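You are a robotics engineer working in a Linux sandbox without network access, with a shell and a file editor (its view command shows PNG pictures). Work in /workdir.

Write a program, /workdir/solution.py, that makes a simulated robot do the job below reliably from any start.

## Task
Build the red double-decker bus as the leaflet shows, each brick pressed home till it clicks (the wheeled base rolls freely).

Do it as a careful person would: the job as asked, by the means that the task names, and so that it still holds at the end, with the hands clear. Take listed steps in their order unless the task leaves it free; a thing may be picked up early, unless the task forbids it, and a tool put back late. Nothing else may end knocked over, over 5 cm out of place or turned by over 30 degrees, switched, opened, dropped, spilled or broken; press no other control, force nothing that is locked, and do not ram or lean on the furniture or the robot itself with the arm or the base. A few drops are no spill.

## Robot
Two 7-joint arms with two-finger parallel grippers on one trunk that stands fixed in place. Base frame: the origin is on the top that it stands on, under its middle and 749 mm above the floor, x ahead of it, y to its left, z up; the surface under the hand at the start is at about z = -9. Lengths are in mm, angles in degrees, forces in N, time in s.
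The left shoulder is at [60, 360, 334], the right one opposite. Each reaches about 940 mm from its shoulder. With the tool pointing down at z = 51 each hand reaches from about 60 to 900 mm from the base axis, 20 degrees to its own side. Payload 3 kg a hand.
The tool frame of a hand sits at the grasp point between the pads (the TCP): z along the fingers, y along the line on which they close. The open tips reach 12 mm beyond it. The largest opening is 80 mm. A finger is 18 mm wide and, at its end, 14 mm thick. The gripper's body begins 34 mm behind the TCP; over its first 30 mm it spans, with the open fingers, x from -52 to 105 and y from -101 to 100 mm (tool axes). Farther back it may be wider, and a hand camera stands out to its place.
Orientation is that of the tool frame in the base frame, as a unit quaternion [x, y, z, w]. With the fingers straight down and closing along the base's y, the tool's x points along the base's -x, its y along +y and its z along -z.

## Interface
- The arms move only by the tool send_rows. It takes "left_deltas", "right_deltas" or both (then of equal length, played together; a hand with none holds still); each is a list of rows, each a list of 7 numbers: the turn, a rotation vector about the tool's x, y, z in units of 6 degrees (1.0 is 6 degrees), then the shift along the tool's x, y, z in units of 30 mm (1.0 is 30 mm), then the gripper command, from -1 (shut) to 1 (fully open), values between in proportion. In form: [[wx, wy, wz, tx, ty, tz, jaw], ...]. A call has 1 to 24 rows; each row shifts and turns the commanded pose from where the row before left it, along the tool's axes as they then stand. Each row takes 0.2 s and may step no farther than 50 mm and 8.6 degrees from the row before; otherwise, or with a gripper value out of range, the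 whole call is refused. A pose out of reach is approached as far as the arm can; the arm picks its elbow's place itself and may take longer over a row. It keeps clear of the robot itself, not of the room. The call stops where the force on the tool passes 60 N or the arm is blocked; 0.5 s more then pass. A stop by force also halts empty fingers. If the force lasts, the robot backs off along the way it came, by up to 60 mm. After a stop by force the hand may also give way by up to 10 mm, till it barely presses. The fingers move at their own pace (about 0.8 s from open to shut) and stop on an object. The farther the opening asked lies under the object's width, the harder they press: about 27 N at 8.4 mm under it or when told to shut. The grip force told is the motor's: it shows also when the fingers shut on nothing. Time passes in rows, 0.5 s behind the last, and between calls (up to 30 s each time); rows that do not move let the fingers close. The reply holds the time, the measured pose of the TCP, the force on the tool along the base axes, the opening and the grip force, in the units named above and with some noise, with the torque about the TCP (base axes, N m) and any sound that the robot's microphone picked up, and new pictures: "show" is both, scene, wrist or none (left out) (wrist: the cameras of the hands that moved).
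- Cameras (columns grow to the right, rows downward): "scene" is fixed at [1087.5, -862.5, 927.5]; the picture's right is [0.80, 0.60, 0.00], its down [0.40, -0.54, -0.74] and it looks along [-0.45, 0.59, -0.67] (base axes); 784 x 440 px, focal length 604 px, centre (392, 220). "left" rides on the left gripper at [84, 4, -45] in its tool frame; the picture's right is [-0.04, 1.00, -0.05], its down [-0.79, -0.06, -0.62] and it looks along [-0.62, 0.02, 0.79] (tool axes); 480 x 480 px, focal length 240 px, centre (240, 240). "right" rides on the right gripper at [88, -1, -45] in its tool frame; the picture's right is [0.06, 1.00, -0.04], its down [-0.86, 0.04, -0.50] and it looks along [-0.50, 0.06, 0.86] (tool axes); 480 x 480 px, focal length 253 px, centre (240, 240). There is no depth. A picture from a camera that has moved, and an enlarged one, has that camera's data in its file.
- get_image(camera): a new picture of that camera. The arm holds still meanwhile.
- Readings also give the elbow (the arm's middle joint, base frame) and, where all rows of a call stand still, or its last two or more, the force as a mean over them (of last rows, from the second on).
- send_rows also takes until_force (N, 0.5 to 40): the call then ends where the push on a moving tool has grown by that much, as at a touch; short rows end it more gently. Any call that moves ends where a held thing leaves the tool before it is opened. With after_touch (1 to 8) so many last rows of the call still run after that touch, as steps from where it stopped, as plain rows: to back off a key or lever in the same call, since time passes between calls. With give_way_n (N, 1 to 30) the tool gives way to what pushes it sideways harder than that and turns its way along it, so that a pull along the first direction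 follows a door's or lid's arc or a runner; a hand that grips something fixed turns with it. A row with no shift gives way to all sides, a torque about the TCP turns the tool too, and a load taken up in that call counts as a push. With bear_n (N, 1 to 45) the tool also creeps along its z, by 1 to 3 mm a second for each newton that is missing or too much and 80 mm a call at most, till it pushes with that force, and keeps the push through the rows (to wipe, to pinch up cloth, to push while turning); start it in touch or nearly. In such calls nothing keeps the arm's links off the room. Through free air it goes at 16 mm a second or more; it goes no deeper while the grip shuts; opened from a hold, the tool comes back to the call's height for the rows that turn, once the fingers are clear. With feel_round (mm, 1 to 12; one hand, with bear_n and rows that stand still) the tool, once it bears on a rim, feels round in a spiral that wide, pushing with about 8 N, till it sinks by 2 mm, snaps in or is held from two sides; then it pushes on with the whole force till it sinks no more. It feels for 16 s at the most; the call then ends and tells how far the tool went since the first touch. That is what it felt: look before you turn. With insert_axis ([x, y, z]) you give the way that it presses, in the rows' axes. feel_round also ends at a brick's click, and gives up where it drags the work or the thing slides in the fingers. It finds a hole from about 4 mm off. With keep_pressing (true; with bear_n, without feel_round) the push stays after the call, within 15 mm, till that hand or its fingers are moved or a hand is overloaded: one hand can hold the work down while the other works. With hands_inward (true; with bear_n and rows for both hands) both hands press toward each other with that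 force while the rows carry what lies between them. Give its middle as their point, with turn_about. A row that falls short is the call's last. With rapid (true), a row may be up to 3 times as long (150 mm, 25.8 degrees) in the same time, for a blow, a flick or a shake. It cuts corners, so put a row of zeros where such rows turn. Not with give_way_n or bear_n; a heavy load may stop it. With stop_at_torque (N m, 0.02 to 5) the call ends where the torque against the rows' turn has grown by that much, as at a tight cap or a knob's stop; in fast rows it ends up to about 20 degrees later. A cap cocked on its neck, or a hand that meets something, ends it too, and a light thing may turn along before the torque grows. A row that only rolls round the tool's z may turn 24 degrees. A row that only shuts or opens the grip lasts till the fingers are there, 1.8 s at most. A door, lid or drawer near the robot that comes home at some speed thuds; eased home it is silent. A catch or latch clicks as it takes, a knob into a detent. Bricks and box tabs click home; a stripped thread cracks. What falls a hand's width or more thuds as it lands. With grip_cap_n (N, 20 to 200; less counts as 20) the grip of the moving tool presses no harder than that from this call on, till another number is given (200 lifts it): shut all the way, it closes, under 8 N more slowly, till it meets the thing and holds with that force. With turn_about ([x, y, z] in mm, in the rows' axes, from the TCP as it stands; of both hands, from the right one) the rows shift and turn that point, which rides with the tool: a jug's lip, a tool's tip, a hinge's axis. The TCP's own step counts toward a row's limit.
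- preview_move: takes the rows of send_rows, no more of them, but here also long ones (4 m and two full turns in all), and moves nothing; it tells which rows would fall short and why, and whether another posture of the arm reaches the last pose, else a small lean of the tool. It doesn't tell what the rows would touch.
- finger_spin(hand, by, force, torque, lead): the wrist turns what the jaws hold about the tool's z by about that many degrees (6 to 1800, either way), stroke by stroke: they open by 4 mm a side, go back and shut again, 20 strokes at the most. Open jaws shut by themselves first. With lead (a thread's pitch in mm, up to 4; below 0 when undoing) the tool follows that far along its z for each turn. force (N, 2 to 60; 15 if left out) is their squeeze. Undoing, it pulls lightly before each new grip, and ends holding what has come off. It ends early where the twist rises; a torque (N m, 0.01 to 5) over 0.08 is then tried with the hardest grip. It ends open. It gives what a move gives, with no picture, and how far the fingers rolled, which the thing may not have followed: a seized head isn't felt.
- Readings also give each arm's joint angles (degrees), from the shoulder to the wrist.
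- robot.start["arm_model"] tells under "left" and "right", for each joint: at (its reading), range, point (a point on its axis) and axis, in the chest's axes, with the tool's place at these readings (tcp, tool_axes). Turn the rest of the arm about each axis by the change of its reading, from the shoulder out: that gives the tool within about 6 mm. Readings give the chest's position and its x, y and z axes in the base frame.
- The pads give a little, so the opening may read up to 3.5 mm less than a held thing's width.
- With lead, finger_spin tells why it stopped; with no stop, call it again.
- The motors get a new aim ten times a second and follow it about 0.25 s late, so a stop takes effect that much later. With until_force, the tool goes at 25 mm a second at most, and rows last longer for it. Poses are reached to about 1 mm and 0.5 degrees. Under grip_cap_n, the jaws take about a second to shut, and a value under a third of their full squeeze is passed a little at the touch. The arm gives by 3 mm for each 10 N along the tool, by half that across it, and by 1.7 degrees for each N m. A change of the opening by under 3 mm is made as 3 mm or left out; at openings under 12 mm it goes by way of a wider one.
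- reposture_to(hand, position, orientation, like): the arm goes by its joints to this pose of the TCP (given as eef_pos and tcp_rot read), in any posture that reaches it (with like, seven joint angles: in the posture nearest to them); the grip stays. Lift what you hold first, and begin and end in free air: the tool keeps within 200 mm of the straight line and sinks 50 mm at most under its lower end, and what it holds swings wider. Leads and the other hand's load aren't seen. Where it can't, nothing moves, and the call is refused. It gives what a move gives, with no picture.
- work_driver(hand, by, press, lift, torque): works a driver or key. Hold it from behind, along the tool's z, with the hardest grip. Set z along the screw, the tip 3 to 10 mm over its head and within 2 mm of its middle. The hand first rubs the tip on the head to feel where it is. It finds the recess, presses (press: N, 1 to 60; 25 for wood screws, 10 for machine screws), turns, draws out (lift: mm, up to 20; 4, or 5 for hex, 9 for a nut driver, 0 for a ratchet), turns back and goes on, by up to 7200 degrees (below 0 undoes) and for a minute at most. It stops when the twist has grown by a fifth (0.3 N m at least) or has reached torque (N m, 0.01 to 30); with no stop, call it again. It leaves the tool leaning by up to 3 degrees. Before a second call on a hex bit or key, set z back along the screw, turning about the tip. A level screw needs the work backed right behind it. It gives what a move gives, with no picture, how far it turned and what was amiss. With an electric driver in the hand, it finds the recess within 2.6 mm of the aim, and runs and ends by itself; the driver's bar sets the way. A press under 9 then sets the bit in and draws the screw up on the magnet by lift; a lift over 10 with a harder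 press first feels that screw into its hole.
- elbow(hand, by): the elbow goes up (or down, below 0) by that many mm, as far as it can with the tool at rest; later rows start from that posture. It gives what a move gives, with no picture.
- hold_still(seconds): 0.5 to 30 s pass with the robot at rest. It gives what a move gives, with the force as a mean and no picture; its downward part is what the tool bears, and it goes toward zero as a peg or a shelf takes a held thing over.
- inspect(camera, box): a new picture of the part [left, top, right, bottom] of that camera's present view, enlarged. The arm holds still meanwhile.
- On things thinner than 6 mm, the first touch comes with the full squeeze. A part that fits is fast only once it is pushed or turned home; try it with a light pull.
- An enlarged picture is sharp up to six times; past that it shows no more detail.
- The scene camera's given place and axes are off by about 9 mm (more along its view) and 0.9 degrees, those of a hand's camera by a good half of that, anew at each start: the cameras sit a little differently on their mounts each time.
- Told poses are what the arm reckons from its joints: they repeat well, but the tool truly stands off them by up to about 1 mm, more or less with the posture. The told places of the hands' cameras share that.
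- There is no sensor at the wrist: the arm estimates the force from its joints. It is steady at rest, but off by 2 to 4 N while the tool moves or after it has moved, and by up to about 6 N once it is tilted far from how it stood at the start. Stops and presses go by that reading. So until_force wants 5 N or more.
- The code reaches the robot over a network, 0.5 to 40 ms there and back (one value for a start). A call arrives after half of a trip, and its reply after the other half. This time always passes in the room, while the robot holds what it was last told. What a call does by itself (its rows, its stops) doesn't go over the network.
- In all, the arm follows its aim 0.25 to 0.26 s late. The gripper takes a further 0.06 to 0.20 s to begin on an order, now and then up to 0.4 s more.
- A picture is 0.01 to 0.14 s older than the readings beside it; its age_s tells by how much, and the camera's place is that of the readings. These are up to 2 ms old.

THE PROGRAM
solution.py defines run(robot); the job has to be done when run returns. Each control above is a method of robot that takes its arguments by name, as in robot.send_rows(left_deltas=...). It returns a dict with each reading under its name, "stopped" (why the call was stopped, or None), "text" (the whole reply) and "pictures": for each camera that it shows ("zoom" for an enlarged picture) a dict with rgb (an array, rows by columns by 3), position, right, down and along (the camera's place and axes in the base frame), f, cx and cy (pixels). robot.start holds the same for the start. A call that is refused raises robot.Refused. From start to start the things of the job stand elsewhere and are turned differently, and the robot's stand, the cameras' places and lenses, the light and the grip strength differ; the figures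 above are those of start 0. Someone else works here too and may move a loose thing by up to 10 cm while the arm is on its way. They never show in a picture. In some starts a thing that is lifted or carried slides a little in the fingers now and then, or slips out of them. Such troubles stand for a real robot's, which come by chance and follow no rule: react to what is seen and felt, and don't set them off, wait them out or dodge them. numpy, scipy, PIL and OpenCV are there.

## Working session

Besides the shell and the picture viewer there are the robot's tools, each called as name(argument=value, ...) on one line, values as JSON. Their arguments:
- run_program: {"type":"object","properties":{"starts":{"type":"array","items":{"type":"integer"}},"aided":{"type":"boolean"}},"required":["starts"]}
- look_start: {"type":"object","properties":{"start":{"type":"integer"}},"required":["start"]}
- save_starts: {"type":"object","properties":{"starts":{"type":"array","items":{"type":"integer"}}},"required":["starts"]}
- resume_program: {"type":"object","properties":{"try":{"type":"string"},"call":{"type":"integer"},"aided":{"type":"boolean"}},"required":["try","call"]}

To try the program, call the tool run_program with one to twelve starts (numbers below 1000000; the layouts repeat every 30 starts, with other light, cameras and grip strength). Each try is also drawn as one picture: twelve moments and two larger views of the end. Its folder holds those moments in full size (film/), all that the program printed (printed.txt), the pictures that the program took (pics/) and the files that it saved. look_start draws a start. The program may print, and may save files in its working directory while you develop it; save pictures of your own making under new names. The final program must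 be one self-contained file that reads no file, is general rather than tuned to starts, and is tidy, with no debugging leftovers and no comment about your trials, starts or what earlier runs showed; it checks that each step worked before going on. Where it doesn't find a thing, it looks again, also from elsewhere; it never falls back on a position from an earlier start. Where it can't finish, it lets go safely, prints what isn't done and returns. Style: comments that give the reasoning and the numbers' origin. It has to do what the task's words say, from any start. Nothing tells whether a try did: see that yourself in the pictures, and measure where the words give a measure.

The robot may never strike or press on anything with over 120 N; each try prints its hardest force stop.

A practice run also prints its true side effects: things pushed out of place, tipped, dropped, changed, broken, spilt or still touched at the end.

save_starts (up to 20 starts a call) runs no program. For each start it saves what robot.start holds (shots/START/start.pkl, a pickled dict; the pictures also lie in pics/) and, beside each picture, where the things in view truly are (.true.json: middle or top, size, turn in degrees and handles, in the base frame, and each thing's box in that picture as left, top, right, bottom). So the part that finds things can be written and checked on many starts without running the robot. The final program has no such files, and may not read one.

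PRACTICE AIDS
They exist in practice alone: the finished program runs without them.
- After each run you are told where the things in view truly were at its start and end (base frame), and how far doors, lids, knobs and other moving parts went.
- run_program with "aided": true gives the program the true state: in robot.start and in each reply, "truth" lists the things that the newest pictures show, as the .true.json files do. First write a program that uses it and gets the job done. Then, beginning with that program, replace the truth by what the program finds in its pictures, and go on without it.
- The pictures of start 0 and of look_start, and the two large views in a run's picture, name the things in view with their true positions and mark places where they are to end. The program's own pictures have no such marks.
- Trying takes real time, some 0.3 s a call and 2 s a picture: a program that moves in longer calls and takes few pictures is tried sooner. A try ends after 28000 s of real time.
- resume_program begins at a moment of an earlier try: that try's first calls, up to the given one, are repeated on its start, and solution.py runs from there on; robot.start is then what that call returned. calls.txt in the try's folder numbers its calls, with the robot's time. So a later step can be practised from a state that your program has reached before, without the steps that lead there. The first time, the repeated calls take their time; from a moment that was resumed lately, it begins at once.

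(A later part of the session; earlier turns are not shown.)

```bash
cd /workdir; ls; ls dev dev/src runs; cat dev/src/a_head.py
```

```text
dev
pics
runs
shots
solution.py
start0
dev:
cal.pkl
cat.py
data.py
dv.py
fits.pkl
lib0.py
m0.png
m1.png
m2.png
m3.png
m4.png
mont.py
src
t1.py
t2.py
t3.py
t4.py
t5.py
t6.py
t7.py
tr.py
tr2.py
v.png
v2.png

dev/src:
a_head.py
b_fit.py
c_find.py

runs:
002_start1
004_start0
005_start0
006_start0
007_start0
008_start0
009_start0
011_start10
011_start16
011_start19
011_start2
011_start29
011_start8
012_start0
"""Builds the double-decker bus of the leaflet from the loose bricks on the mat."""
from dataclasses import dataclass
from functools import lru_cache
from itertools import product
from typing import NamedTuple

import cv2
import numpy as np
from scipy.optimize import least_squares
from scipy.spatial.transform import Rotation

# ---------------------------------------------------------------- the parts
PITCH = 16.0
PLAY = 0.4
WIDTH = 2 * PITCH - PLAY
BRICK, PLATE, DECK = 19.2, 6.4, 32.0
STUD_HEIGHT, STUD_RADIUS, HOLE_RADIUS = 4.15, 4.62, 2.93
DECK_THICKNESS = 10.6


class Kind(NamedTuple):
    colour: str
    studs: int      # along its length; every part is two studs wide
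    height: float   # without the studs

    @property
    def length(self):
        return self.studs * PITCH - PLAY

    def __str__(self):
        noun = {BRICK: "brick", PLATE: "plate", DECK: "base"}[self.height]
        return f"{self.colour} 2x{self.studs} {noun}"


BASE = Kind("black", 10, DECK)
RED2, BLACK2, YELLOW2 = (Kind(colour, 2, BRICK) for colour in ("red", "black", "yellow"))
RED4, BLUE4 = (Kind(colour, 4, BRICK) for colour in ("red", "blue"))
WHITE3, WHITE4, RED5 = Kind("white", 3, PLATE), Kind("white", 4, PLATE), Kind("red", 5, PLATE)

# Steps 2 to 7 of the leaflet, each a layer read from the rear of the bus to its front.
LEAFLET = (
    (RED4, RED4, YELLOW2),
    (BLACK2, BLUE4, BLUE4),
    (WHITE3, WHITE4, WHITE3),
    (RED4, RED4, BLACK2),
    (BLUE4, RED2, BLUE4),
    (RED5, RED5),
)


class Block(NamedTuple):
    """A part within a shape: x is its middle along the shape, z its underside.

    A shape is a tuple of blocks: a single one for a loose part, more for the bus."""
    kind: Kind
    x: float = 0.0
    z: float = 0.0

    @property
    def top(self):
        return self.z + self.kind.height

    def body(self):
        bottom = self.top - DECK_THICKNESS if self.kind == BASE else self.z + PLAY / 2
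        half = self.kind.length / 2
        return (np.array([self.x - half, -WIDTH / 2, bottom]),
                np.array([self.x + half, WIDTH / 2, self.top]))

    def stud_feet(self):
        along = (np.arange(self.kind.studs) - (self.kind.studs - 1) / 2) * PITCH + self.x
        return np.array([[x, y, self.top] for x in along for y in (-PITCH / 2, PITCH / 2)])


# ---------------------------------------------------------------- geometry
# A pose is a 4x4 matrix. A twist is a shift (mm) followed by a rotation vector (degrees).
UP = np.array([0.0, 0.0, 1.0])


def turn(*vector):
    return Rotation.from_rotvec(vector, degrees=True).as_matrix()


def turn_vector(matrix):
    return Rotation.from_matrix(matrix).as_rotvec(degrees=True)


def frame(position=(0, 0, 0), axes=np.eye(3)):
    pose = np.eye(4)
    pose[:3, :3], pose[:3, 3] = axes, position
    return pose


def inverse(pose):
    return frame(-pose[:3, :3].T @ pose[:3, 3], pose[:3, :3].T)


def place(pose, points):
    return np.asarray(points, float) @ pose[:3, :3].T + pose[:3, 3]


def twisted(pose, twist):
    """The pose after a twist given in its own axes."""
    return pose @ frame(twist[:3], turn(*twist[3:]))


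def twist_between(first, second):
    step = inverse(first) @ second
    return np.r_[step[:3, 3], turn_vector(step[:3, :3])]


def unit(vectors):
    return vectors / (np.linalg.norm(vectors, axis=-1, keepdims=True) + 1e-12)


def heading(vector):
    return np.degrees(np.arctan2(vector[1], vector[0]))


def wrap(angle, period=360.0):
    return (angle + period / 2) % period - period / 2


def tilt_of(pose):
    return np.degrees(np.arccos(np.clip(pose[2, 2], -1, 1)))


class Box(NamedTuple):
    pose: np.ndarray
    low: np.ndarray
    high: np.ndarray

    def corners(self):
        return place(self.pose, list(product(*zip(self.low, self.high))))

    def grown(self, margin):
        return Box(self.pose, np.subtract(self.low, margin), np.add(self.high, margin))

    def hides(self, points, eye):
        """For each point: does its line of sight to the eye pass through this box?"""
        back = inverse(self.pose)
        start = place(back, points)
        way = place(back, eye) - start + 1e-9
        first, second = (self.low - start) / way, (self.high - start) / way
        enter = np.minimum(first, second).max(axis=1)
        leave = np.maximum(first, second).min(axis=1)
        return (enter < leave) & (leave > 0) & (enter < 1)
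```

```bash
cd /workdir; cat dev/src/b_fit.py
```

```text
# ---------------------------------------------------------------- fitting shapes to pictures
BODY_EDGE, STUD_RIM, HOLE_RIM = range(3)


class Edges(NamedTuple):
    """Points along the edges of a shape, in its own frame."""
    points: np.ndarray
    along: np.ndarray     # the edge's direction
    outward: np.ndarray   # the way in which the edge moves when the thing looks fatter
    sort: np.ndarray      # BODY_EDGE, STUD_RIM or HOLE_RIM
    block: np.ndarray     # index of the block that it belongs to

    def only(self, chosen):
        return Edges(*(column[chosen] for column in self))


@lru_cache(maxsize=None)
def edges_of(shape):
    """Samples about every millimetre of the bodies' edges and of the rims of the hollow studs."""
    rows = []
    angles = (np.arange(24) + 0.5) * 2 * np.pi / 24
    spokes = np.c_[np.cos(angles), np.sin(angles), np.zeros(24)]
    for index, block in enumerate(shape):
        low, high = block.body()
        for axis, signs in product(range(3), product((-1, 1), repeat=2)):
            outward = np.insert(np.array(signs, float), axis, 0)
            for value in np.arange(low[axis] + 1, high[axis] - 0.7):
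                point = np.where(outward > 0, high, low)
                point[axis] = value
                rows.append((point, np.eye(3)[axis], outward, BODY_EDGE, index))
        for foot, spoke in product(block.stud_feet(), spokes):
            for sort, radius in ((STUD_RIM, STUD_RADIUS), (HOLE_RIM, HOLE_RADIUS)):
                rows.append((foot + STUD_HEIGHT * UP + radius * spoke,
                             (-spoke[1], spoke[0], 0), spoke, sort, index))
    return Edges(*map(np.array, zip(*rows)))


class View:
    """A picture with its camera's pose (x right, y down, z along) and the boxes in its way."""

    def __init__(self, rgb, camera, f, centre, blockers=()):
        self.rgb, self.camera, self.f = rgb, camera, f
        self.centre = np.asarray(centre, float)
        self.blockers = list(blockers)
        self.size = np.array(rgb.shape[1::-1])
        self._fields = {}

    @property
    def eye(self):
        return self.camera[:3, 3]

    def project(self, points):
        """Array indices (column, row); pixel middles lie at half-integer picture coordinates."""
        local = (points - self.eye) @ self.camera[:3, :3]
        return local[..., :2] / np.maximum(local[..., 2:], 1.0) * self.f + self.centre - 0.5

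    def shows(self, pixels, margin=0.0):
        return np.all((pixels >= margin) & (pixels <= self.size - 1 - margin), axis=-1)

    def scale_at(self, point):
        """Pixels for each millimetre."""
        return self.f / max(30.0, (point - self.eye) @ self.camera[:3, 2])

    def cropped(self, points, margin):
        """The part of the picture within margin mm of the points, or None if that lies outside."""
        pixels = self.project(points)
        reach = margin * self.scale_at(points.mean(axis=0))
        low = np.clip(pixels.min(axis=0) - reach, 0, self.size).astype(int)
        high = np.clip(pixels.max(axis=0) + reach, 0, self.size).astype(int)
        if min(high - low) < 16:
            return None
        return View(self.rgb[low[1]:high[1], low[0]:high[0]], self.camera, self.f,
                    self.centre - low, self.blockers)

    def field(self, blur):
        blur = max(0.8, round(blur, 1))
        if blur not in self._fields:
            self._fields[blur] = edge_field(self.rgb, blur)
        return self._fields[blur]


def edge_field(rgb, blur):
    """Cosine and sine of twice the direction of the colour gradient, fading where it is faint.

    Doubling the angle makes an edge count alike whichever side is brighter, and lets
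    the mat's random weave average to nothing. The logarithm gives black parts the same
    contrast as bright ones."""
    image = cv2.GaussianBlur(np.log(rgb.astype(np.float32) + 25), (0, 0), blur)
    across, down = (cv2.Scharr(image, -1, dx, 1 - dx, scale=blur / 32) for dx in (1, 0))
    xx, yy, xy = (cv2.transform(a * b, np.ones((1, 3), np.float32))
                  for a, b in ((across, across), (down, down), (across, down)))
    power = xx + yy
    norm = 0.7 * power + 0.5 * cv2.GaussianBlur(power, (0, 0), 1.5 * blur) + 0.015 ** 2
    return np.dstack([(xx - yy) / norm, 2 * xy / norm])


def sample(image, pixels):
    """The image at a two-dimensional array of (column, row) places."""
    pixels = pixels.astype(np.float32)
    return cv2.remap(image, pixels[..., 0], pixels[..., 1], cv2.INTER_LINEAR)


def visible_edges(view, shape, pose):
    edges = edges_of(shape)
    edges = edges.only(view.shows(view.project(place(pose, edges.points)), 3))
    own = [Box(pose, *block.body()).grown(-0.05) for block in shape]
    for box in own + view.blockers:
        edges = edges.only(~box.hides(place(pose, edges.points), view.eye))
    # A stud hides a point if the line of sight comes within its radius while at its height.
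    feet = np.vstack([block.stud_feet() for block in shape[-6:]])
    start = edges.points[:, None] - feet
    way = unit(place(inverse(pose), view.eye) - edges.points)[:, None] + 1e-9
    levels = np.stack([-start[..., 2], STUD_HEIGHT - 0.05 - start[..., 2]]) / way[..., 2]
    enter, leave = np.maximum(levels.min(axis=0), 0), levels.max(axis=0)
    nearest = -(start[..., :2] * way[..., :2]).sum(axis=-1) / (way[..., :2] ** 2).sum(axis=-1)
    passing = start[..., :2] + np.clip(nearest, enter, leave)[..., None] * way[..., :2]
    hidden = (enter < leave) & (np.linalg.norm(passing, axis=-1) < STUD_RADIUS + 0.2)
    return edges.only(~hidden.any(axis=1))


def drawn(view, edges, pose):
    """Where the edges fall in the picture, and their normals there."""
    pixels = view.project(place(pose, edges.points))
    tangent = unit(view.project(place(pose, edges.points + 0.01 * edges.along)) - pixels)
    return pixels, tangent[:, ::-1] * [1, -1]


def doubled(normals):
    return np.stack([normals[..., 0] ** 2 - normals[..., 1] ** 2,
                     2 * normals[..., 0] * normals[..., 1]], axis=-1)


def crown_of(shape):
    """The middle of a shape's top. Turning about it disturbs its picture least."""
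    return frame([0, 0, max(block.top for block in shape)])


def agreement(view, shape, pose):
    """The visible edges, and for each how well the picture shows it (about 0: not, 1: clearly)."""
    edges = visible_edges(view, shape, pose)
    if not len(edges.points):
        return edges, np.zeros(0)
    pixels, normals = drawn(view, edges, pose)
    field = view.field(0.2 * view.scale_at((pose @ crown_of(shape))[:3, 3]))
    return edges, (sample(field, pixels[None])[0] * doubled(normals)).sum(axis=1)


def search(views, shape, pose, spread, rng, crowd=500):
    """The pose within about spread (a twist) whose edges best match the views, by annealing."""
    crown = crown_of(shape)
    origin = pose @ crown
    spread = np.asarray(spread, float)
    best = np.zeros((1, 6))
    coarse = np.clip(spread[:3].max() / 3, 0.4, 1.3)
    finest = np.minimum(spread, [0.15] * 3 + [0.4] * 3)
    for stage, share in enumerate(np.linspace(0, 1, 9)):
        if stage % 3 == 0:
            now = twisted(origin, best[0]) @ inverse(crown)
            seen = [visible_edges(view, shape, now) for view in views]
            seen = [edges.only(rng.permutation(len(edges.points))[:220]) for edges in seen]
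        step = spread ** (1 - share) * finest ** share
        count = crowd * (3 if stage == 0 else 1)
        twists = np.vstack([best, best[rng.integers(len(best), size=count)]
                            + rng.normal(size=(count, 6)) * step])
        axes = origin[:3, :3] @ Rotation.from_rotvec(twists[:, 3:], degrees=True).as_matrix()
        marks = np.zeros(len(twists))
        for view, edges in zip(views, seen):
            if not len(edges.points):
                continue
            to_camera = (view.camera[:3, :3].T @ axes).astype(np.float32)
            shift = place(inverse(view.camera) @ origin, twists[:, :3]).astype(np.float32)
            local = to_camera @ (edges.points - crown[:3, 3]).T.astype(np.float32) + shift[..., None]
            along = to_camera @ edges.along.T.astype(np.float32)
            u, v = local[:, 0] / local[:, 2], local[:, 1] / local[:, 2]
            du, dv = along[:, 0] - u * along[:, 2], along[:, 1] - v * along[:, 2]
            blur = coarse * (0.2 / coarse) ** (stage // 3 / 2) * view.scale_at(origin[:3, 3])
            found = sample(view.field(blur), np.dstack([u, v]) * view.f + view.centre - 0.5)
            marks += ((found[..., 0] * (dv * dv - du * du) - found[..., 1] * 2 * du * dv)
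                      / (du * du + dv * dv + 1e-9)).sum(axis=1)
        best = twists[np.argsort(-marks)[:max(4, 40 - 6 * stage)]]
    return twisted(origin, best[0]) @ inverse(crown)


def edge_offsets(image, pixels, normals, reach):
    """For each point: how far along its normal (pixels) the picture's edge lies, and its weight."""
    steps = np.arange(-np.ceil(reach) - 1, np.ceil(reach) + 1.1, 0.5)
    line = pixels[:, None] + normals[:, None] * steps[:, None]
    aside = (normals[:, ::-1] * [1, -1])[:, None]
    profile = sum(sample(image, line + k * aside) for k in (-1.2, 0, 1.2)) / 3
    slope = np.linalg.norm(profile[:, 2:] - profile[:, :-2], axis=-1)
    before, middle, after = slope[:, :-2], slope[:, 1:-1], slope[:, 2:]
    steps = steps[2:-2]
    merit = np.sqrt(middle) * (middle > before) * (middle >= after) * np.exp(-(steps / reach) ** 2)
    peak = merit.argmax(axis=1)
    rows = np.arange(len(peak))
    before, middle, after = before[rows, peak], middle[rows, peak], after[rows, peak]
    fraction = np.clip((after - before) / (2 * middle - before - after + 1e-6), -1, 1) / 4
    # Slopes of a few grey levels for each pixel are grain.
    return steps[peak] + fraction, (merit[rows, peak] > 0) * middle ** 2 / (middle ** 2 + 5.0 ** 2)


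def refine(views, shape, pose, expected, doubt):
    """Least-squares fit of the edges, drawn towards the expected pose within doubt (a twist).

    Glare and blur make things look fatter or thinner; that is fitted along with the pose
    for each sort of edge, so that it isn't taken for a change of distance. Returns the
    pose and the covariance of its twist about the crown."""
    crown = crown_of(shape)
    prior = np.r_[1 / np.asarray(doubt, float) ** 2, [1 / 0.04 ** 2] * 3]
    fatter = np.zeros(3)
    images = [cv2.GaussianBlur(view.rgb.astype(np.float32), (0, 0),
                               np.clip(0.15 * view.scale_at(pose[:3, 3]), 0.6, 1.2)) for view in views]
    for stage, reach in enumerate((0.9, 0.7, 0.6, 0.5, 0.4, 0.4, 0.4)):
        if stage % 4 == 0:
            seen = [visible_edges(view, shape, pose) for view in views]
        normal = np.diag(prior)
        pull = prior * np.r_[twist_between(pose @ crown, expected @ crown), -fatter]
        for view, image, edges in zip(views, images, seen):
            if not len(edges.points):
                continue
            scale = view.scale_at(place(pose, edges.points.mean(axis=0)))
            pixels, normals = drawn(view, edges, pose)
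            offsets, weights = edge_offsets(image, pixels, normals, max(1.5, reach * scale))
            arm = edges.points - crown[:3, 3]
            moves = [*np.eye(3), *(np.cross(np.radians(axis), arm) for axis in np.eye(3)),
                     *(edges.outward * (edges.sort == sort)[:, None] for sort in range(3))]
            effect = np.stack([((view.project(place(pose, edges.points + 0.01 * move)) - pixels)
                                * normals).sum(axis=1) / 0.01 for move in moves], axis=1)
            miss = offsets - effect[:, 6:] @ fatter
            tolerance = max(0.4, 0.25 * reach * scale)
            # Neighbouring points err together, so each counts as if good to 2 pixels only.
            weights = weights / (1 + (miss / tolerance) ** 2) / 2.0 ** 2
            normal += effect.T @ (effect * weights[:, None])
            pull += effect.T @ (miss * weights)
        covariance = np.linalg.inv(normal)
        change = covariance @ pull
        pose = twisted(pose @ crown, change[:6]) @ inverse(crown)
        fatter += change[6:]
    return pose, covariance[:6, :6]
```

```bash
cd /workdir; cat dev/src/c_find.py
```

```text
# ---------------------------------------------------------------- finding things
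MAT_WEAVE = np.array([316.0, 676.0])
MAT_RIM, MAT_THICKNESS = 12.0, 9.0
BOARD_WIDTH, BOARD_HEIGHT, BOARD_LEAN = 420.0, 300.0, 30.0


def find_outline(views, weights, contrast, points, inward, centre, spread, rng):
    """Finds a large, level-standing outline across which a mix of log colours (weights) drops.

    Searches x, y, heading and size. Comparing at several distances from the outline
    lets the search home in from far off. Returns its pose, size factor and mark (0 to 1)."""
    images = []
    for view in views:
        image = cv2.GaussianBlur(np.log(view.rgb + np.float32(10)) @ np.float32(weights), (0, 0), 0.8)
        image[[0, -1]] = image[:, [0, -1]] = np.nan
        for box in view.blockers:
            cv2.fillConvexPoly(image, cv2.convexHull(view.project(box.corners()).astype(np.int32)), np.nan)
        images.append(image)
    pairs = np.vstack([points + side * step * inward for side in (1, -1) for step in (3, 7, 14, 28)])
    best = np.array([[centre[0], centre[1], 0.0, 1.0]])
    for stage in range(9):
        count = 6000 if stage < 2 else 800
        tries = np.vstack([best, best[rng.integers(len(best), size=count)]
                           + rng.normal(size=(count, 4)) * spread * (1 if stage == 0 else 0.25 * 0.6 ** stage)])
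        tries[:, 3] = np.clip(tries[:, 3], 0.9, 1.1)
        flat = (tries[:, :1] + 1j * tries[:, 1:2]
                + tries[:, 3:] * np.exp(1j * np.radians(tries[:, 2:3])) * (pairs[:, 0] + 1j * pairs[:, 1]))
        world = np.dstack([flat.real, flat.imag, np.broadcast_to(pairs[:, 2] + centre[2], flat.shape)])
        marks, counted = 0, 0
        for view, image in zip(views, images):
            inner, outer = np.hsplit(sample(image, np.clip(view.project(world), 0, view.size - 1)), 2)
            marks = marks + np.nansum(np.tanh((inner - outer) / contrast), axis=1)
            counted = counted + np.isfinite(inner - outer).sum(axis=1)
        order = np.argsort(-marks)[:max(5, 30 - 5 * stage)]
        best = tries[order]
    x, y, yaw, size = best[0]
    return frame([x, y, centre[2]], turn(0, 0, yaw)), size, marks[order[0]] / max(1, counted[order[0]])


def find_mat(views, level, rng):
    """The mat as a box whose pose lies on its top; its weave is darker than its rim and the table."""
    run = np.linspace(-0.9, 0.9, 12)
    sides = [(np.insert([along], axis, sign), np.insert([0.0], axis, -sign))
             for axis in (0, 1) for sign in (-1, 1) for along in run]
    points, inward = (np.c_[np.array(column), np.zeros(len(sides))] for column in zip(*sides))
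    pose, size, mark = find_outline(views, [-0.5, -0.5, 0], 0.3, points * np.r_[MAT_WEAVE / 2, 0], inward,
                                    [540, -50, level], [50, 170, 11, 0.04], rng)
    half = MAT_WEAVE / 2 * size + MAT_RIM
    return Box(pose, np.r_[-half, -MAT_THICKNESS], np.r_[half, 0]), mark


def find_board(views, mat, rng):
    """The leaflet's board as a box; it stands behind the mat, and is bluer than the wooden table."""
    lean = turn(0, -BOARD_LEAN, 0)
    foot = [([0, y, 0], [0, 0, 1]) for y in np.linspace(-0.47, 0.47, 24) * BOARD_WIDTH]
    flanks = [([0, sign * BOARD_WIDTH / 2, z], [0, -sign, 0]) for sign in (-1, 1) for z in range(10, 110, 12)]
    points, inward = (np.array(column) @ lean.T for column in zip(*foot, *flanks))
    behind = place(mat.pose, [mat.low[0] - 55, 0, -MAT_THICKNESS])
    pose, size, mark = find_outline(views, [-0.5, -0.5, 1.3], 0.15, points, inward, behind, [30, 90, 11, 0.04], rng)
    half = BOARD_WIDTH / 2 * size
    return Box(pose @ frame(axes=lean), np.array([-40, -half, -10]), np.array([0, half, BOARD_HEIGHT * size])), mark


# Parts that can be told apart by their form alone.
FORMS = (BASE, RED2, RED4, WHITE3, WHITE4, RED5)
SURVEY_MARGIN = 140.0


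def candidates(view, mat):
    """Rough places of parts that lie studs up: rows of mark, index in FORMS, x, y and heading.

    The picture is redrawn as a plan, in which each stud is a ring. A part is a grid of
    rings within a rectangle; that pattern is slid over the plan at every fifth degree."""
    level, fine, coarse = mat.pose[2, 3], 2 / 3, 2.0
    low = mat.corners().min(axis=0)[:2] - SURVEY_MARGIN
    high = mat.corners().max(axis=0)[:2] + SURVEY_MARGIN
    count = np.ceil((high - low) / coarse).astype(int)
    x, y = np.meshgrid(*(low[k] + (np.arange(3 * count[k]) - 1) * fine for k in (0, 1)))
    plan = sample(view.rgb, view.project(np.dstack([x, y, np.full_like(x, level + BRICK)])))
    x, y = np.meshgrid(*[np.arange(-8, 9) * fine] * 2)
    band = (np.hypot(x, y) > HOLE_RADIUS - 1) & (np.hypot(x, y) < STUD_RADIUS + 0.5)
    ring = doubled(unit(np.dstack([x, y]))) * band[..., None] / band.sum()
    field = edge_field(plan, 0.9)
    rings = sum(cv2.filter2D(field[..., k], -1, ring[..., k]) for k in (0, 1))
    rings = cv2.dilate(rings, cv2.getStructuringElement(cv2.MORPH_ELLIPSE, (5, 5)))[1::3, 1::3].copy()
    lines = cv2.resize(edge_field(plan, 1.8), tuple(count), interpolation=cv2.INTER_AREA)

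    rows = []
    for yaw in range(0, 180, 5):
        axes = turn(0, 0, yaw)[:2, :2]
        corners = np.array(list(product(*zip(low, high)))) @ axes
        origin, size = axes @ corners.min(axis=0), tuple((np.ptp(corners, axis=0) / coarse).astype(int))

        def turned(image, height):
            # A plan at another height is the same plan, scaled about the spot below the camera.
            gain = (view.eye[2] - level - BRICK) / (view.eye[2] - level - height)
            shift = (view.eye[:2] + gain * (origin - view.eye[:2]) - low) / coarse
            return cv2.warpAffine(image, np.c_[gain * axes, shift], size,
                                  flags=cv2.INTER_LINEAR | cv2.WARP_INVERSE_MAP)

        crosswise = lines @ np.float32(doubled(axes[:, 0]))
        maps = {height: (turned(rings, height + STUD_HEIGHT), turned(crosswise, height))
                for height in (PLATE, BRICK, DECK)}
        for index, kind in enumerate(FORMS):
            studs, ends, spans = [], [], []
            for number in (kind.studs, 2):
                cells = np.arange(8 * number + 1)
                studs.append((cells % 8 == 4) / number)
                ends.append((cells % (8 * number) == 0) / 2)
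                spans.append(np.ones(len(cells)) / len(cells))
            ring_map, line_map = maps[kind.height]
            marks = (cv2.sepFilter2D(ring_map, -1, *studs)
                     + 0.25 * cv2.sepFilter2D(line_map, -1, ends[0], spans[1])
                     - 0.35 * cv2.sepFilter2D(line_map, -1, spans[0], ends[1]))
            for row, column in np.argwhere((marks > 0.33) & (marks == cv2.dilate(marks, np.ones((5, 5))))):
                rows.append((marks[row, column], index, *(origin + axes @ [column, row] * coarse), yaw))
    return np.array(sorted(rows, reverse=True)).reshape(-1, 5)


@dataclass(eq=False)
class Thing:
    """A loose part, or the bus as far as it is built."""
    shape: tuple
    pose: np.ndarray

    @property
    def kind(self):
        return self.shape[0].kind

    @property
    def middle(self):
        return self.hull().corners().mean(axis=0)

    def hull(self):
        half = np.array([self.kind.length, WIDTH]) / 2
        return Box(self.pose, np.r_[-half, 0], np.r_[half, crown_of(self.shape)[2, 3] + STUD_HEIGHT])


class Match(NamedTuple):
    pose: np.ndarray
    covariance: np.ndarray
    mark: float       # how well the picture shows the shape there; above 0.7 for most true matches
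    evidence: float   # grows with the length of the edges that are borne out


def match(view, shape, pose, spread, doubt, rng, crowd=500):
    """Finds the shape near a pose: searched within spread, then fitted within doubt."""
    view = view.cropped(Thing(shape, pose).hull().corners(), 8 + 3 * max(spread[:3]))
    if view is None:
        return Match(pose, np.eye(6), 0.0, 0.0)
    found, covariance = refine([view], shape, search([view], shape, pose, spread, rng, crowd), pose, doubt)
    edges, marks = agreement(view, shape, found)
    if len(marks) < 120:
        return Match(pose, np.eye(6), 0.0, 0.0)
    # Where the picture is burnt out, a missing edge says little.
    brightest = sample(view.rgb, drawn(view, edges, found)[0][None])[0].min(axis=1)
    weights = np.where((brightest > 243) & (marks < 0.3) & (edges.sort != BODY_EDGE), 0.1, 1.0)
    return Match(found, covariance, np.average(marks, weights=weights), (marks - 0.35) @ weights)


def tint(views, points):
    """Redness and yellowness (log colour ratios) of the points, over the views that show them."""
    tints = []
    for view in views:
        pixels = view.project(points)
        shown = view.shows(pixels)
        for box in view.blockers:
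            shown &= ~box.hides(points, view.eye)
        tints.append(-np.diff(np.log(sample(view.rgb, pixels[None])[0][shown] + 10.0), axis=1))
    return np.median(np.vstack(tints + [np.zeros((1, 2))]), axis=0)


def grid_in(box, step):
    """Points all through a box, its faces included, at most step apart."""
    lines = [np.linspace(a, b, int(np.ceil((b - a) / step)) + 1) for a, b in zip(box.low, box.high)]
    return place(box.pose, np.stack(np.meshgrid(*lines), axis=-1).reshape(-1, 3))


def coloured(form, redness, yellowness):
    """The kind with this form and tint; the tint is taken against the mat's, which cancels a colour cast."""
    if form == RED4:
        return RED4 if redness > 0 else BLUE4
    if form == RED2:
        return YELLOW2 if yellowness > 0.3 else RED2 if redness > 0.12 else BLACK2
    return form


def recognise(sharp, wide, mat, rng, forms=FORMS):
    """The parts that lie studs up, clearest first, from enlarged (sharp) and plain (wide) views."""
    rows = []
    for number, view in enumerate(sharp):
        rough = candidates(view, mat)
        for box in view.blockers:
            rough = rough[~box.hides(np.c_[rough[:, 2:4], np.full(len(rough), mat.pose[2, 3] + 12)], view.eye)]
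        rows.append(np.c_[rough, np.full(len(rough), number)])
    rows = np.vstack(rows)
    rows = rows[np.argsort(-rows[:, 0])]
    rows = rows[np.isin(rows[:, 1], [FORMS.index(form) for form in forms])]
    mat_tint = tint(wide, grid_in(mat.grown([-20, -20, 0]), 25))
    things, misses = [], 0
    while len(rows) and misses < 12:
        offset = ((rows[0, 2:4] - rows[:, 2:4]) @ [1, 1j]) * np.exp(-1j * np.radians(rows[:, 4]))
        lengths = np.array([form.length for form in FORMS])[rows[:, 1].astype(int)]
        rivals = rows[(abs(offset.real) < lengths / 2) & (abs(offset.imag) < 14)]
        results = []
        for first in np.unique(rivals[:, 1], return_index=True)[1]:
            _, index, x, y, yaw, number = rivals[first]
            shape = (Block(FORMS[int(index)]),)
            pose = frame([x, y, mat.pose[2, 3]], turn(0, 0, yaw))
            fits = [match(sharp[int(number)], shape, pose, [1.5, 1.5, 0, 9, 9, 3], [9, 9, 1, 20, 20, 9], rng, 300)]
            fits += [match(view, shape, fits[0].pose, [1.5, 1.5, 0, 2, 2, 1], [9, 9, 1, 5, 5, 9], rng, 100)
                     for view in sharp if view is not sharp[int(number)]]
            fits = [(fit, view) for fit, view in zip(fits, sorted(sharp, key=lambda v: v is not sharp[int(number)]))
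                    if fit.mark > 0.45]
            if fits:
                results.append((sum(fit.evidence for fit, _ in fits), shape, fits))
        if not results:
            misses += 1
            rows = rows[abs(offset) > 12]
            continue
        _, shape, fits = max(results, key=lambda result: result[0])
        thing = Thing(shape, fits[0][0].pose)
        colour = tint(wide, grid_in(thing.hull().grown([-5, -5, -4]), 4)) - mat_tint
        thing.shape = (Block(coloured(thing.kind, *colour)),)
        thing.info = (colour, [round(float(f.mark), 2) for f, _ in fits], sorted([int(r[0]) for r in results])[-2:])
        things.append(thing)
        hull = thing.hull().grown(10)
        local = place(inverse(hull.pose), np.c_[rows[:, 2:4], np.full(len(rows), thing.middle[2])])
        rows = rows[np.any(abs(local[:, :2]) > hull.high[:2], axis=1) & (abs(offset) > 6)]
    return things
```

```bash
cd /workdir; cat dev/lib0.py; echo ------; cat dev/t3.py; echo -----; cat dev/dv.py; echo ----; cat dev/data.py; echo; cat dev/cat.py
```

```text
import numpy as np, cv2, pickle
from scipy.spatial.transform import Rotation as Rot
np.set_printoptions(precision=2,suppress=True,linewidth=200)
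DOWN=np.diag([-1.,1,-1])
def Rz(a): return Rot.from_euler('z',a,degrees=True).as_matrix()
def Rx(a): return Rot.from_euler('x',a,degrees=True).as_matrix()
def Ry(a): return Rot.from_euler('y',a,degrees=True).as_matrix()
def log(*a):
    with open('log.txt','a') as f: print(*a,file=f)
class B:
    def __init__(s,robot):
        s.r=robot; s.last=robot.start; s.n=0
        s.jaw={h:(s.last[h+'_opening']/40-1 if s.last[h+'_grasp_force']<5 else -1) for h in('left','right')}
        s.cmd={h:s.pose(h) for h in('left','right')}
    def pose(s,h):
        return np.array(s.last[h+'_eef_pos'],float),Rot.from_quat(s.last[h+'_tcp_rot']).as_matrix()
    def rows(s,h,p,R,step=45,turn=8,jaw=None):
        p0,R0=s.cmd[h]
        if R is None: R=R0
        if jaw is not None: s.jaw[h]=jaw
        p=np.array(p,float)
        w=Rot.from_matrix(R0.T@R).as_rotvec(degrees=True)
        n=int(max(1,np.ceil(np.linalg.norm(p-p0)/step),np.ceil(np.linalg.norm(w)/turn)))
        out=[];Rc=R0
        for i in range(n):
            out.append(list(map(float,[*(w/n/6),*(Rc.T@(p-p0)/n/30),min(1,s.jaw[h])])))
            Rc=Rc@Rot.from_rotvec(w/n,degrees=True).as_matrix()
        s.cmd[h]=(p,R)
        return out
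    def move(s,h,p,R=None,step=45,turn=8,jaw=None,**k):
        rows=s.rows(h,p,R,step,turn,jaw)
        for i in range(0,len(rows),24):
            s.last=s.r.send_rows(**{h+'_deltas':rows[i:i+24]},**k)
            if s.last['stopped']:
                log('STOP',s.last['stopped']);s.cmd[h]=s.pose(h);break
        return s.last
    def by(s,h,d,**k): return s.move(h,s.cmd[h][0]+d,**k)
    def save(s,name,r):
        pickle.dump({k:v for k,v in r.items()},open(name+'.pkl','wb'))
    def show(s,tag,h):
        r=s.last
        p,R=s.pose(h)
        e=Rot.from_matrix(R@s.cmd[h][1].T).as_rotvec(degrees=True).round(2)
        extra={k:v for k,v in r.items() if not k.startswith(('left','right','chest')) and k not in('text','truth','pictures','time') and v}
        log(tag,r['time'],p,'err',p-s.cmd[h][0],e,'F',r[h+'_wrist_force'],r[h+'_wrist_torque'],r[h+'_opening'],r[h+'_grasp_force'],extra or '')
    def find(s,name,near,cam='scene'):
        T=s.r.get_image(camera=cam)['truth']
        T=[t for t in T if name in t['name']]
        t=min(T,key=lambda t:np.linalg.norm(np.array(t['centre'][:len(near)])-near))
        log('   truth',t['name'],t['centre'],t['yaw'],t['tilt'],t['foot_top_z'])
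        return t
------
from dv import *
F=pickle.load(open('fits.pkl','rb'))
CAL={}
for s in S:
  for h in('left','right'):
    O=[(mkview(d['pic']).camera,p@crown_of((Block(kind_of(d['t'])),)),C,d) for ss,d,p,C in F if ss==s and d['hand']==h]
    cal=[o for o in O if o[3]['tag']=='cal']
    def res(x,raw=False):
        X=twisted(np.eye(4),x[:6]);P=twisted(cal[0][1],x[6:]);r=[]
        for cam,p,C,d in cal:
            tw=twist_between(P,cam@X@inverse(cam)@p)
            r.append(tw if raw else np.linalg.solve(np.linalg.cholesky(C+np.diag([.3]*3+[.08]*3)**2),tw))
        return np.array(r) if raw else np.r_[np.ravel(r),x[:6]/[5,5,5,.5,.5,.5]]
    x=least_squares(res,np.zeros(12)).x;X=twisted(np.eye(4),x[:6]);CAL[s,h]=X
    print(s,h,x[:6],'maxres',abs(res(x,1)).max(0))
    if s in(8,10):
      for cam,p,C,d in O[3:]:
        print('      ',d['t']['name'][:12],twist_between(pose_of(d['t'])@crown_of((Block(kind_of(d['t'])),)),cam@X@inverse(cam)@p))
pickle.dump(CAL,open('cal.pkl','wb'))
-----
import glob,time
from data import *
for _f in sorted(glob.glob('/workdir/dev/src/*.py')): exec(compile(open(_f).read(),_f,'exec'))
def mkview(p,bl=()):
    A=np.c_[p['right'],p['down'],p['along']];A=Rotation.from_matrix(A).as_matrix()
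    return View(p['rgb'],frame(p['position'],A),p['f'],(p['cx'],p['cy']),bl)
def kind_of(t):
    n=t['name']
    if 'base' in n: return BASE
    c=n.replace('light ','').split()[0]
    return Kind(c,int(round(t['size'][0]/16)),PLATE if 'plate' in n else BRICK)
def pose_of(t): return frame([*t['centre'][:2],t['centre'][2]-t['size'][2]/2],turn(0,0,t['yaw']))
def overlay(view,items,sc=1,gam=1):
    im=cv2.resize(view.rgb,None,fx=sc,fy=sc,interpolation=cv2.INTER_CUBIC)
    if gam!=1: im=(255*(im/255)**gam).astype(np.uint8)
    for shape,pose in items:
        e=visible_edges(view,shape,pose)
        px=np.round((view.project(place(pose,e.points))+.5)*sc-.5).astype(int)
        px=px[(px[:,0]<im.shape[1])&(px[:,1]<im.shape[0])]
        im[px[:,1],px[:,0]]=(0,255,0)
    return im
rng=np.random.default_rng(0)
def calview(s,d,CAL=pickle.load(open('/workdir/dev/cal.pkl','rb'))):
    v=mkview(d['pic']);v.camera=v.camera@CAL[s,d['hand']];return v
def matz(D): return np.median([t['foot_top_z'][0] for d in D for t in d['truth'] or []])
def mosaic(s,D):
    w=[d for d in D if d['tag']=='wide'][1];v=calview(s,w)
    big=cv2.resize(v.rgb,None,fx=4,fy=4,interpolation=cv2.INTER_CUBIC)
    for k,d in enumerate([d for d in D if d['tag']=='tile']): big[k//4*480:k//4*480+480,k%4*480:k%4*480+480]=d['pic']['rgb']
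    return View(big,v.camera,d['pic']['f'],(960,960))
----
import pickle,glob,numpy as np,cv2
np.set_printoptions(precision=2,suppress=True,linewidth=200)
def load(s,run='011'):
    return pickle.load(open(f'/workdir/runs/{run}_start{s}/data.pkl','rb'))
S=[2,8,10,16,29,19]
def sheet(ims,nc,sc=1,out='/workdir/dev/v.png'):
    h=max(i.shape[0] for i in ims);w=max(i.shape[1] for i in ims);nr=-(-len(ims)//nc)
    M=np.zeros((nr*h,nc*w,3),np.uint8)
    for k,i in enumerate(ims):
        if i.ndim==2: i=np.dstack([i]*3)
        M[k//nc*h:k//nc*h+i.shape[0],k%nc*w:k%nc*w+i.shape[1]]=i
    cv2.imwrite(out,cv2.resize(M[:,:,::-1],None,fx=sc,fy=sc,interpolation=cv2.INTER_AREA if sc<1 else cv2.INTER_CUBIC))

import sys,cv2,numpy as np
out=sys.argv[1];nc=int(sys.argv[2]);sc=float(sys.argv[3])
ims=[cv2.imread(f) for f in sys.argv[4:]]
h=max(i.shape[0] for i in ims);w=max(i.shape[1] for i in ims)
nr=-(-len(ims)//nc)
M=np.zeros((nr*h,nc*w,3),np.uint8)
for k,i in enumerate(ims):
    i=i.copy();cv2.putText(i,sys.argv[4+k].split('/')[-1][:-4],(4,18),0,.6,(0,255,0),2)
    M[k//nc*h:k//nc*h+i.shape[0],k%nc*w:k%nc*w+i.shape[1]]=i
cv2.imwrite(out,cv2.resize(M,None,fx=sc,fy=sc,interpolation=cv2.INTER_AREA if sc<1 else cv2.INTER_CUBIC))
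```

```bash
cd /workdir; python dev/cat.py dev/v.png 3 1 start0/pics/000_scene.png start0/pics/000_left.png start0/pics/000_right.png; cat dev/t6.py; cat dev/t5.py; cat solution.py | tail -60; ls runs/012_start0 shots/0 shots/0/pics
```

```text
from dv import *
from collections import defaultdict
col=defaultdict(list)
for s in S:
    D=load(s)['D'];z=matz(D)
    v=[calview(s,d) for d in D if d['tag']=='wide']
    mat,m=find_mat(v,z,rng);bd,m2=find_board(v,mat,rng);t1=time.time()
    M=mosaic(s,D);M.blockers=[bd]
    th=recognise([M],v,mat,rng)
    print(s,len(th),round(time.time()-t1,1),mat.high)
    T=list({tuple(t['centre']):t for d in D for t in d['truth'] or []}.values())
    for q in th:
        t=min(T,key=lambda t:np.linalg.norm(q.middle-t['centre']));e=np.linalg.norm(q.middle-t['centre'])
        if e<25: col[kind_of(t).colour].append(q.info[0])
        if (e>3 or kind_of(t)!=q.kind or t['tilt']>2 or tilt_of(q.pose)>4) and not(q.kind==RED5 and e>25 and q.info[1][0]>.6): print('   ',q.kind,q.middle,round(tilt_of(q.pose)),q.info,'|',kind_of(t),round(e,1),t['tilt'])
for k,v in col.items(): print(k,np.min(v,0),np.max(v,0))
from dv import *
ims=[];MB={}
for s in S:
    D=load(s)['D'];z=matz(D)
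    v=[calview(s,d) for d in D if d['tag']=='wide']
    t0=time.time();mat,m=find_mat(v,z,rng);bd,m2=find_board(v,mat,rng);t1=time.time()
    print(s,mat.pose[:3,3],round(heading(mat.pose[:,0]),2),mat.high,round(m,2),'|',bd.pose[:3,3],round(heading(bd.pose[:,0]),2),bd.high,round(m2,2),round(t1-t0,1))
    M=mosaic(s,D);c=candidates(M,mat);print(len(c),round(time.time()-t1,1))
    MB[s]=mat,bd,c
    T={tuple(t['centre']):t for d in D for t in d['truth'] or []}
    r=[]
    for t in T.values():
        k=kind_of(t);i=[j for j,f in enumerate(FORMS) if f[1:]==k[1:]][0]
        q=c[(c[:,1]==i)&(np.hypot(*(c[:,2:4]-t['centre'][:2]).T)<9)]
        r.append((round(q[0,0],2) if len(q) else 0,str(k),t['tilt']))
    print('   ',len(T),[(float(a),b,c) for a,b,c in sorted(r)[:5]])
    X,Y=np.mgrid[-200:200:1.2,-400:400:1.2];P=place(mat.pose,np.dstack([X,Y,X*0]))
    im=sample(M.rgb,M.project(P));im[(abs(abs(X)-mat.high[0])<.6)&(Y%20<8)|(abs(abs(Y)-mat.high[1])<.6)&(X%20<8)]=(0,0,255);ims.append(im)
sheet(ims[:4],2);pickle.dump(MB,open('mb.pkl','wb')) if 0 else None
    def pose(s,h):
        return np.array(s.last[h+'_eef_pos'],float),Rot.from_quat(s.last[h+'_tcp_rot']).as_matrix()
    def rows(s,h,p,R,step=45,turn=8,jaw=None):
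        p0,R0=s.cmd[h]
        if R is None: R=R0
        if jaw is not None: s.jaw[h]=jaw
        p=np.array(p,float)
        w=Rot.from_matrix(R0.T@R).as_rotvec(degrees=True)
        n=int(max(1,np.ceil(np.linalg.norm(p-p0)/step),np.ceil(np.linalg.norm(w)/turn)))
        out=[];Rc=R0
        for i in range(n):
            out.append(list(map(float,[*(w/n/6),*(Rc.T@(p-p0)/n/30),min(1,s.jaw[h])])))
            Rc=Rc@Rot.from_rotvec(w/n,degrees=True).as_matrix()
        s.cmd[h]=(p,R)
        return out
    def move(s,h,p,R=None,step=45,turn=8,jaw=None,**k):
        rows=s.rows(h,p,R,step,turn,jaw)
        for i in range(0,len(rows),24):
            s.last=s.r.send_rows(**{h+'_deltas':rows[i:i+24]},**k)
            if s.last['stopped']:
                log('STOP',s.last['stopped']);s.cmd[h]=s.pose(h);break
        return s.last
    def by(s,h,d,**k): return s.move(h,s.cmd[h][0]+d,**k)
    def save(s,name,r):
        pickle.dump({k:v for k,v in r.items()},open(name+'.pkl','wb'))
    def show(s,tag,h):
        r=s.last
        p,R=s.pose(h)
        e=Rot.from_matrix(R@s.cmd[h][1].T).as_rotvec(degrees=True).round(2)
        extra={k:v for k,v in r.items() if not k.startswith(('left','right','chest')) and k not in('text','truth','pictures','time') and v}
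        log(tag,r['time'],p,'err',p-s.cmd[h][0],e,'F',r[h+'_wrist_force'],r[h+'_wrist_torque'],r[h+'_opening'],r[h+'_grasp_force'],extra or '')
    def find(s,name,near,cam='scene'):
        T=s.r.get_image(camera=cam)['truth']
        T=[t for t in T if name in t['name']]
        t=min(T,key=lambda t:np.linalg.norm(np.array(t['centre'][:len(near)])-near))
        log('   truth',t['name'],t['centre'],t['yaw'],t['tilt'],t['foot_top_z'])
        return t
def run(robot):
    b=B(robot);D=[]
    for h,spots in (('left',[(610,130,0),(600,40,-70)]),('right',[(440,-250,0),(470,-70,90)])):
        for x,y,a in spots:
            R=Rz(a)@DOWN
            b.move(h,[x,y,120],R,jaw=-.2);b.move(h,[x,y,25],R,step=20);b.by(h,[0,0,0]);b.show('over',h)
            r0=b.last
            off=b.pose(h)[0]-b.cmd[h][0]
            for d in [(0,0,8),(0,0,3),(0,0,-2),(-2,0,-2),(-4,0,-2),(-2,2,-2),(-2,-2,-2),(-2,0,3)]:
                b.move(h,np.array([x,y,0])+d,step=2);b.by(h,[0,0,0]);D.append((h,r0,b.last,b.cmd[h][0]+off,b.cmd[h][1]))
            b.show('pr',h)
            b.move(h,[x,y,25],R,step=20)
            b.move(h,[x,y,120],R)
        b.move(h,[x,y,25],R,step=20)
        for st in (1.5,5):
            b.move(h,[x,y,0],R,step=st,until_force=6);b.show('touch',h)
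            b.last=robot.hold_still(seconds=1);b.show('hold',h)
            b.by(h,[0,0,2]);b.show('up2',h)
            b.by(h,[0,0,10]);b.show('up',h)
        b.move(h,[x,y,120],R,show='wrist')
        b.move(h,[400,480 if h=='left' else -480,380],DOWN)
    log(robot.preview_move(right_deltas=[[0,0,0,-30,0,0,1]]))
    pickle.dump((D,robot.start['arm_model'],robot.start['chest position']),open('stiff.pkl','wb'))
runs/012_start0:
calls.txt
film
film.png
log.txt
pics
printed.txt
solution.py
stiff.pkl

shots/0:
pics
start.pkl

shots/0/pics:
000_left.json
000_left.png
000_left.true.json
000_right.json
000_right.png
000_right.true.json
000_scene.json
000_scene.png
000_scene.true.json
```

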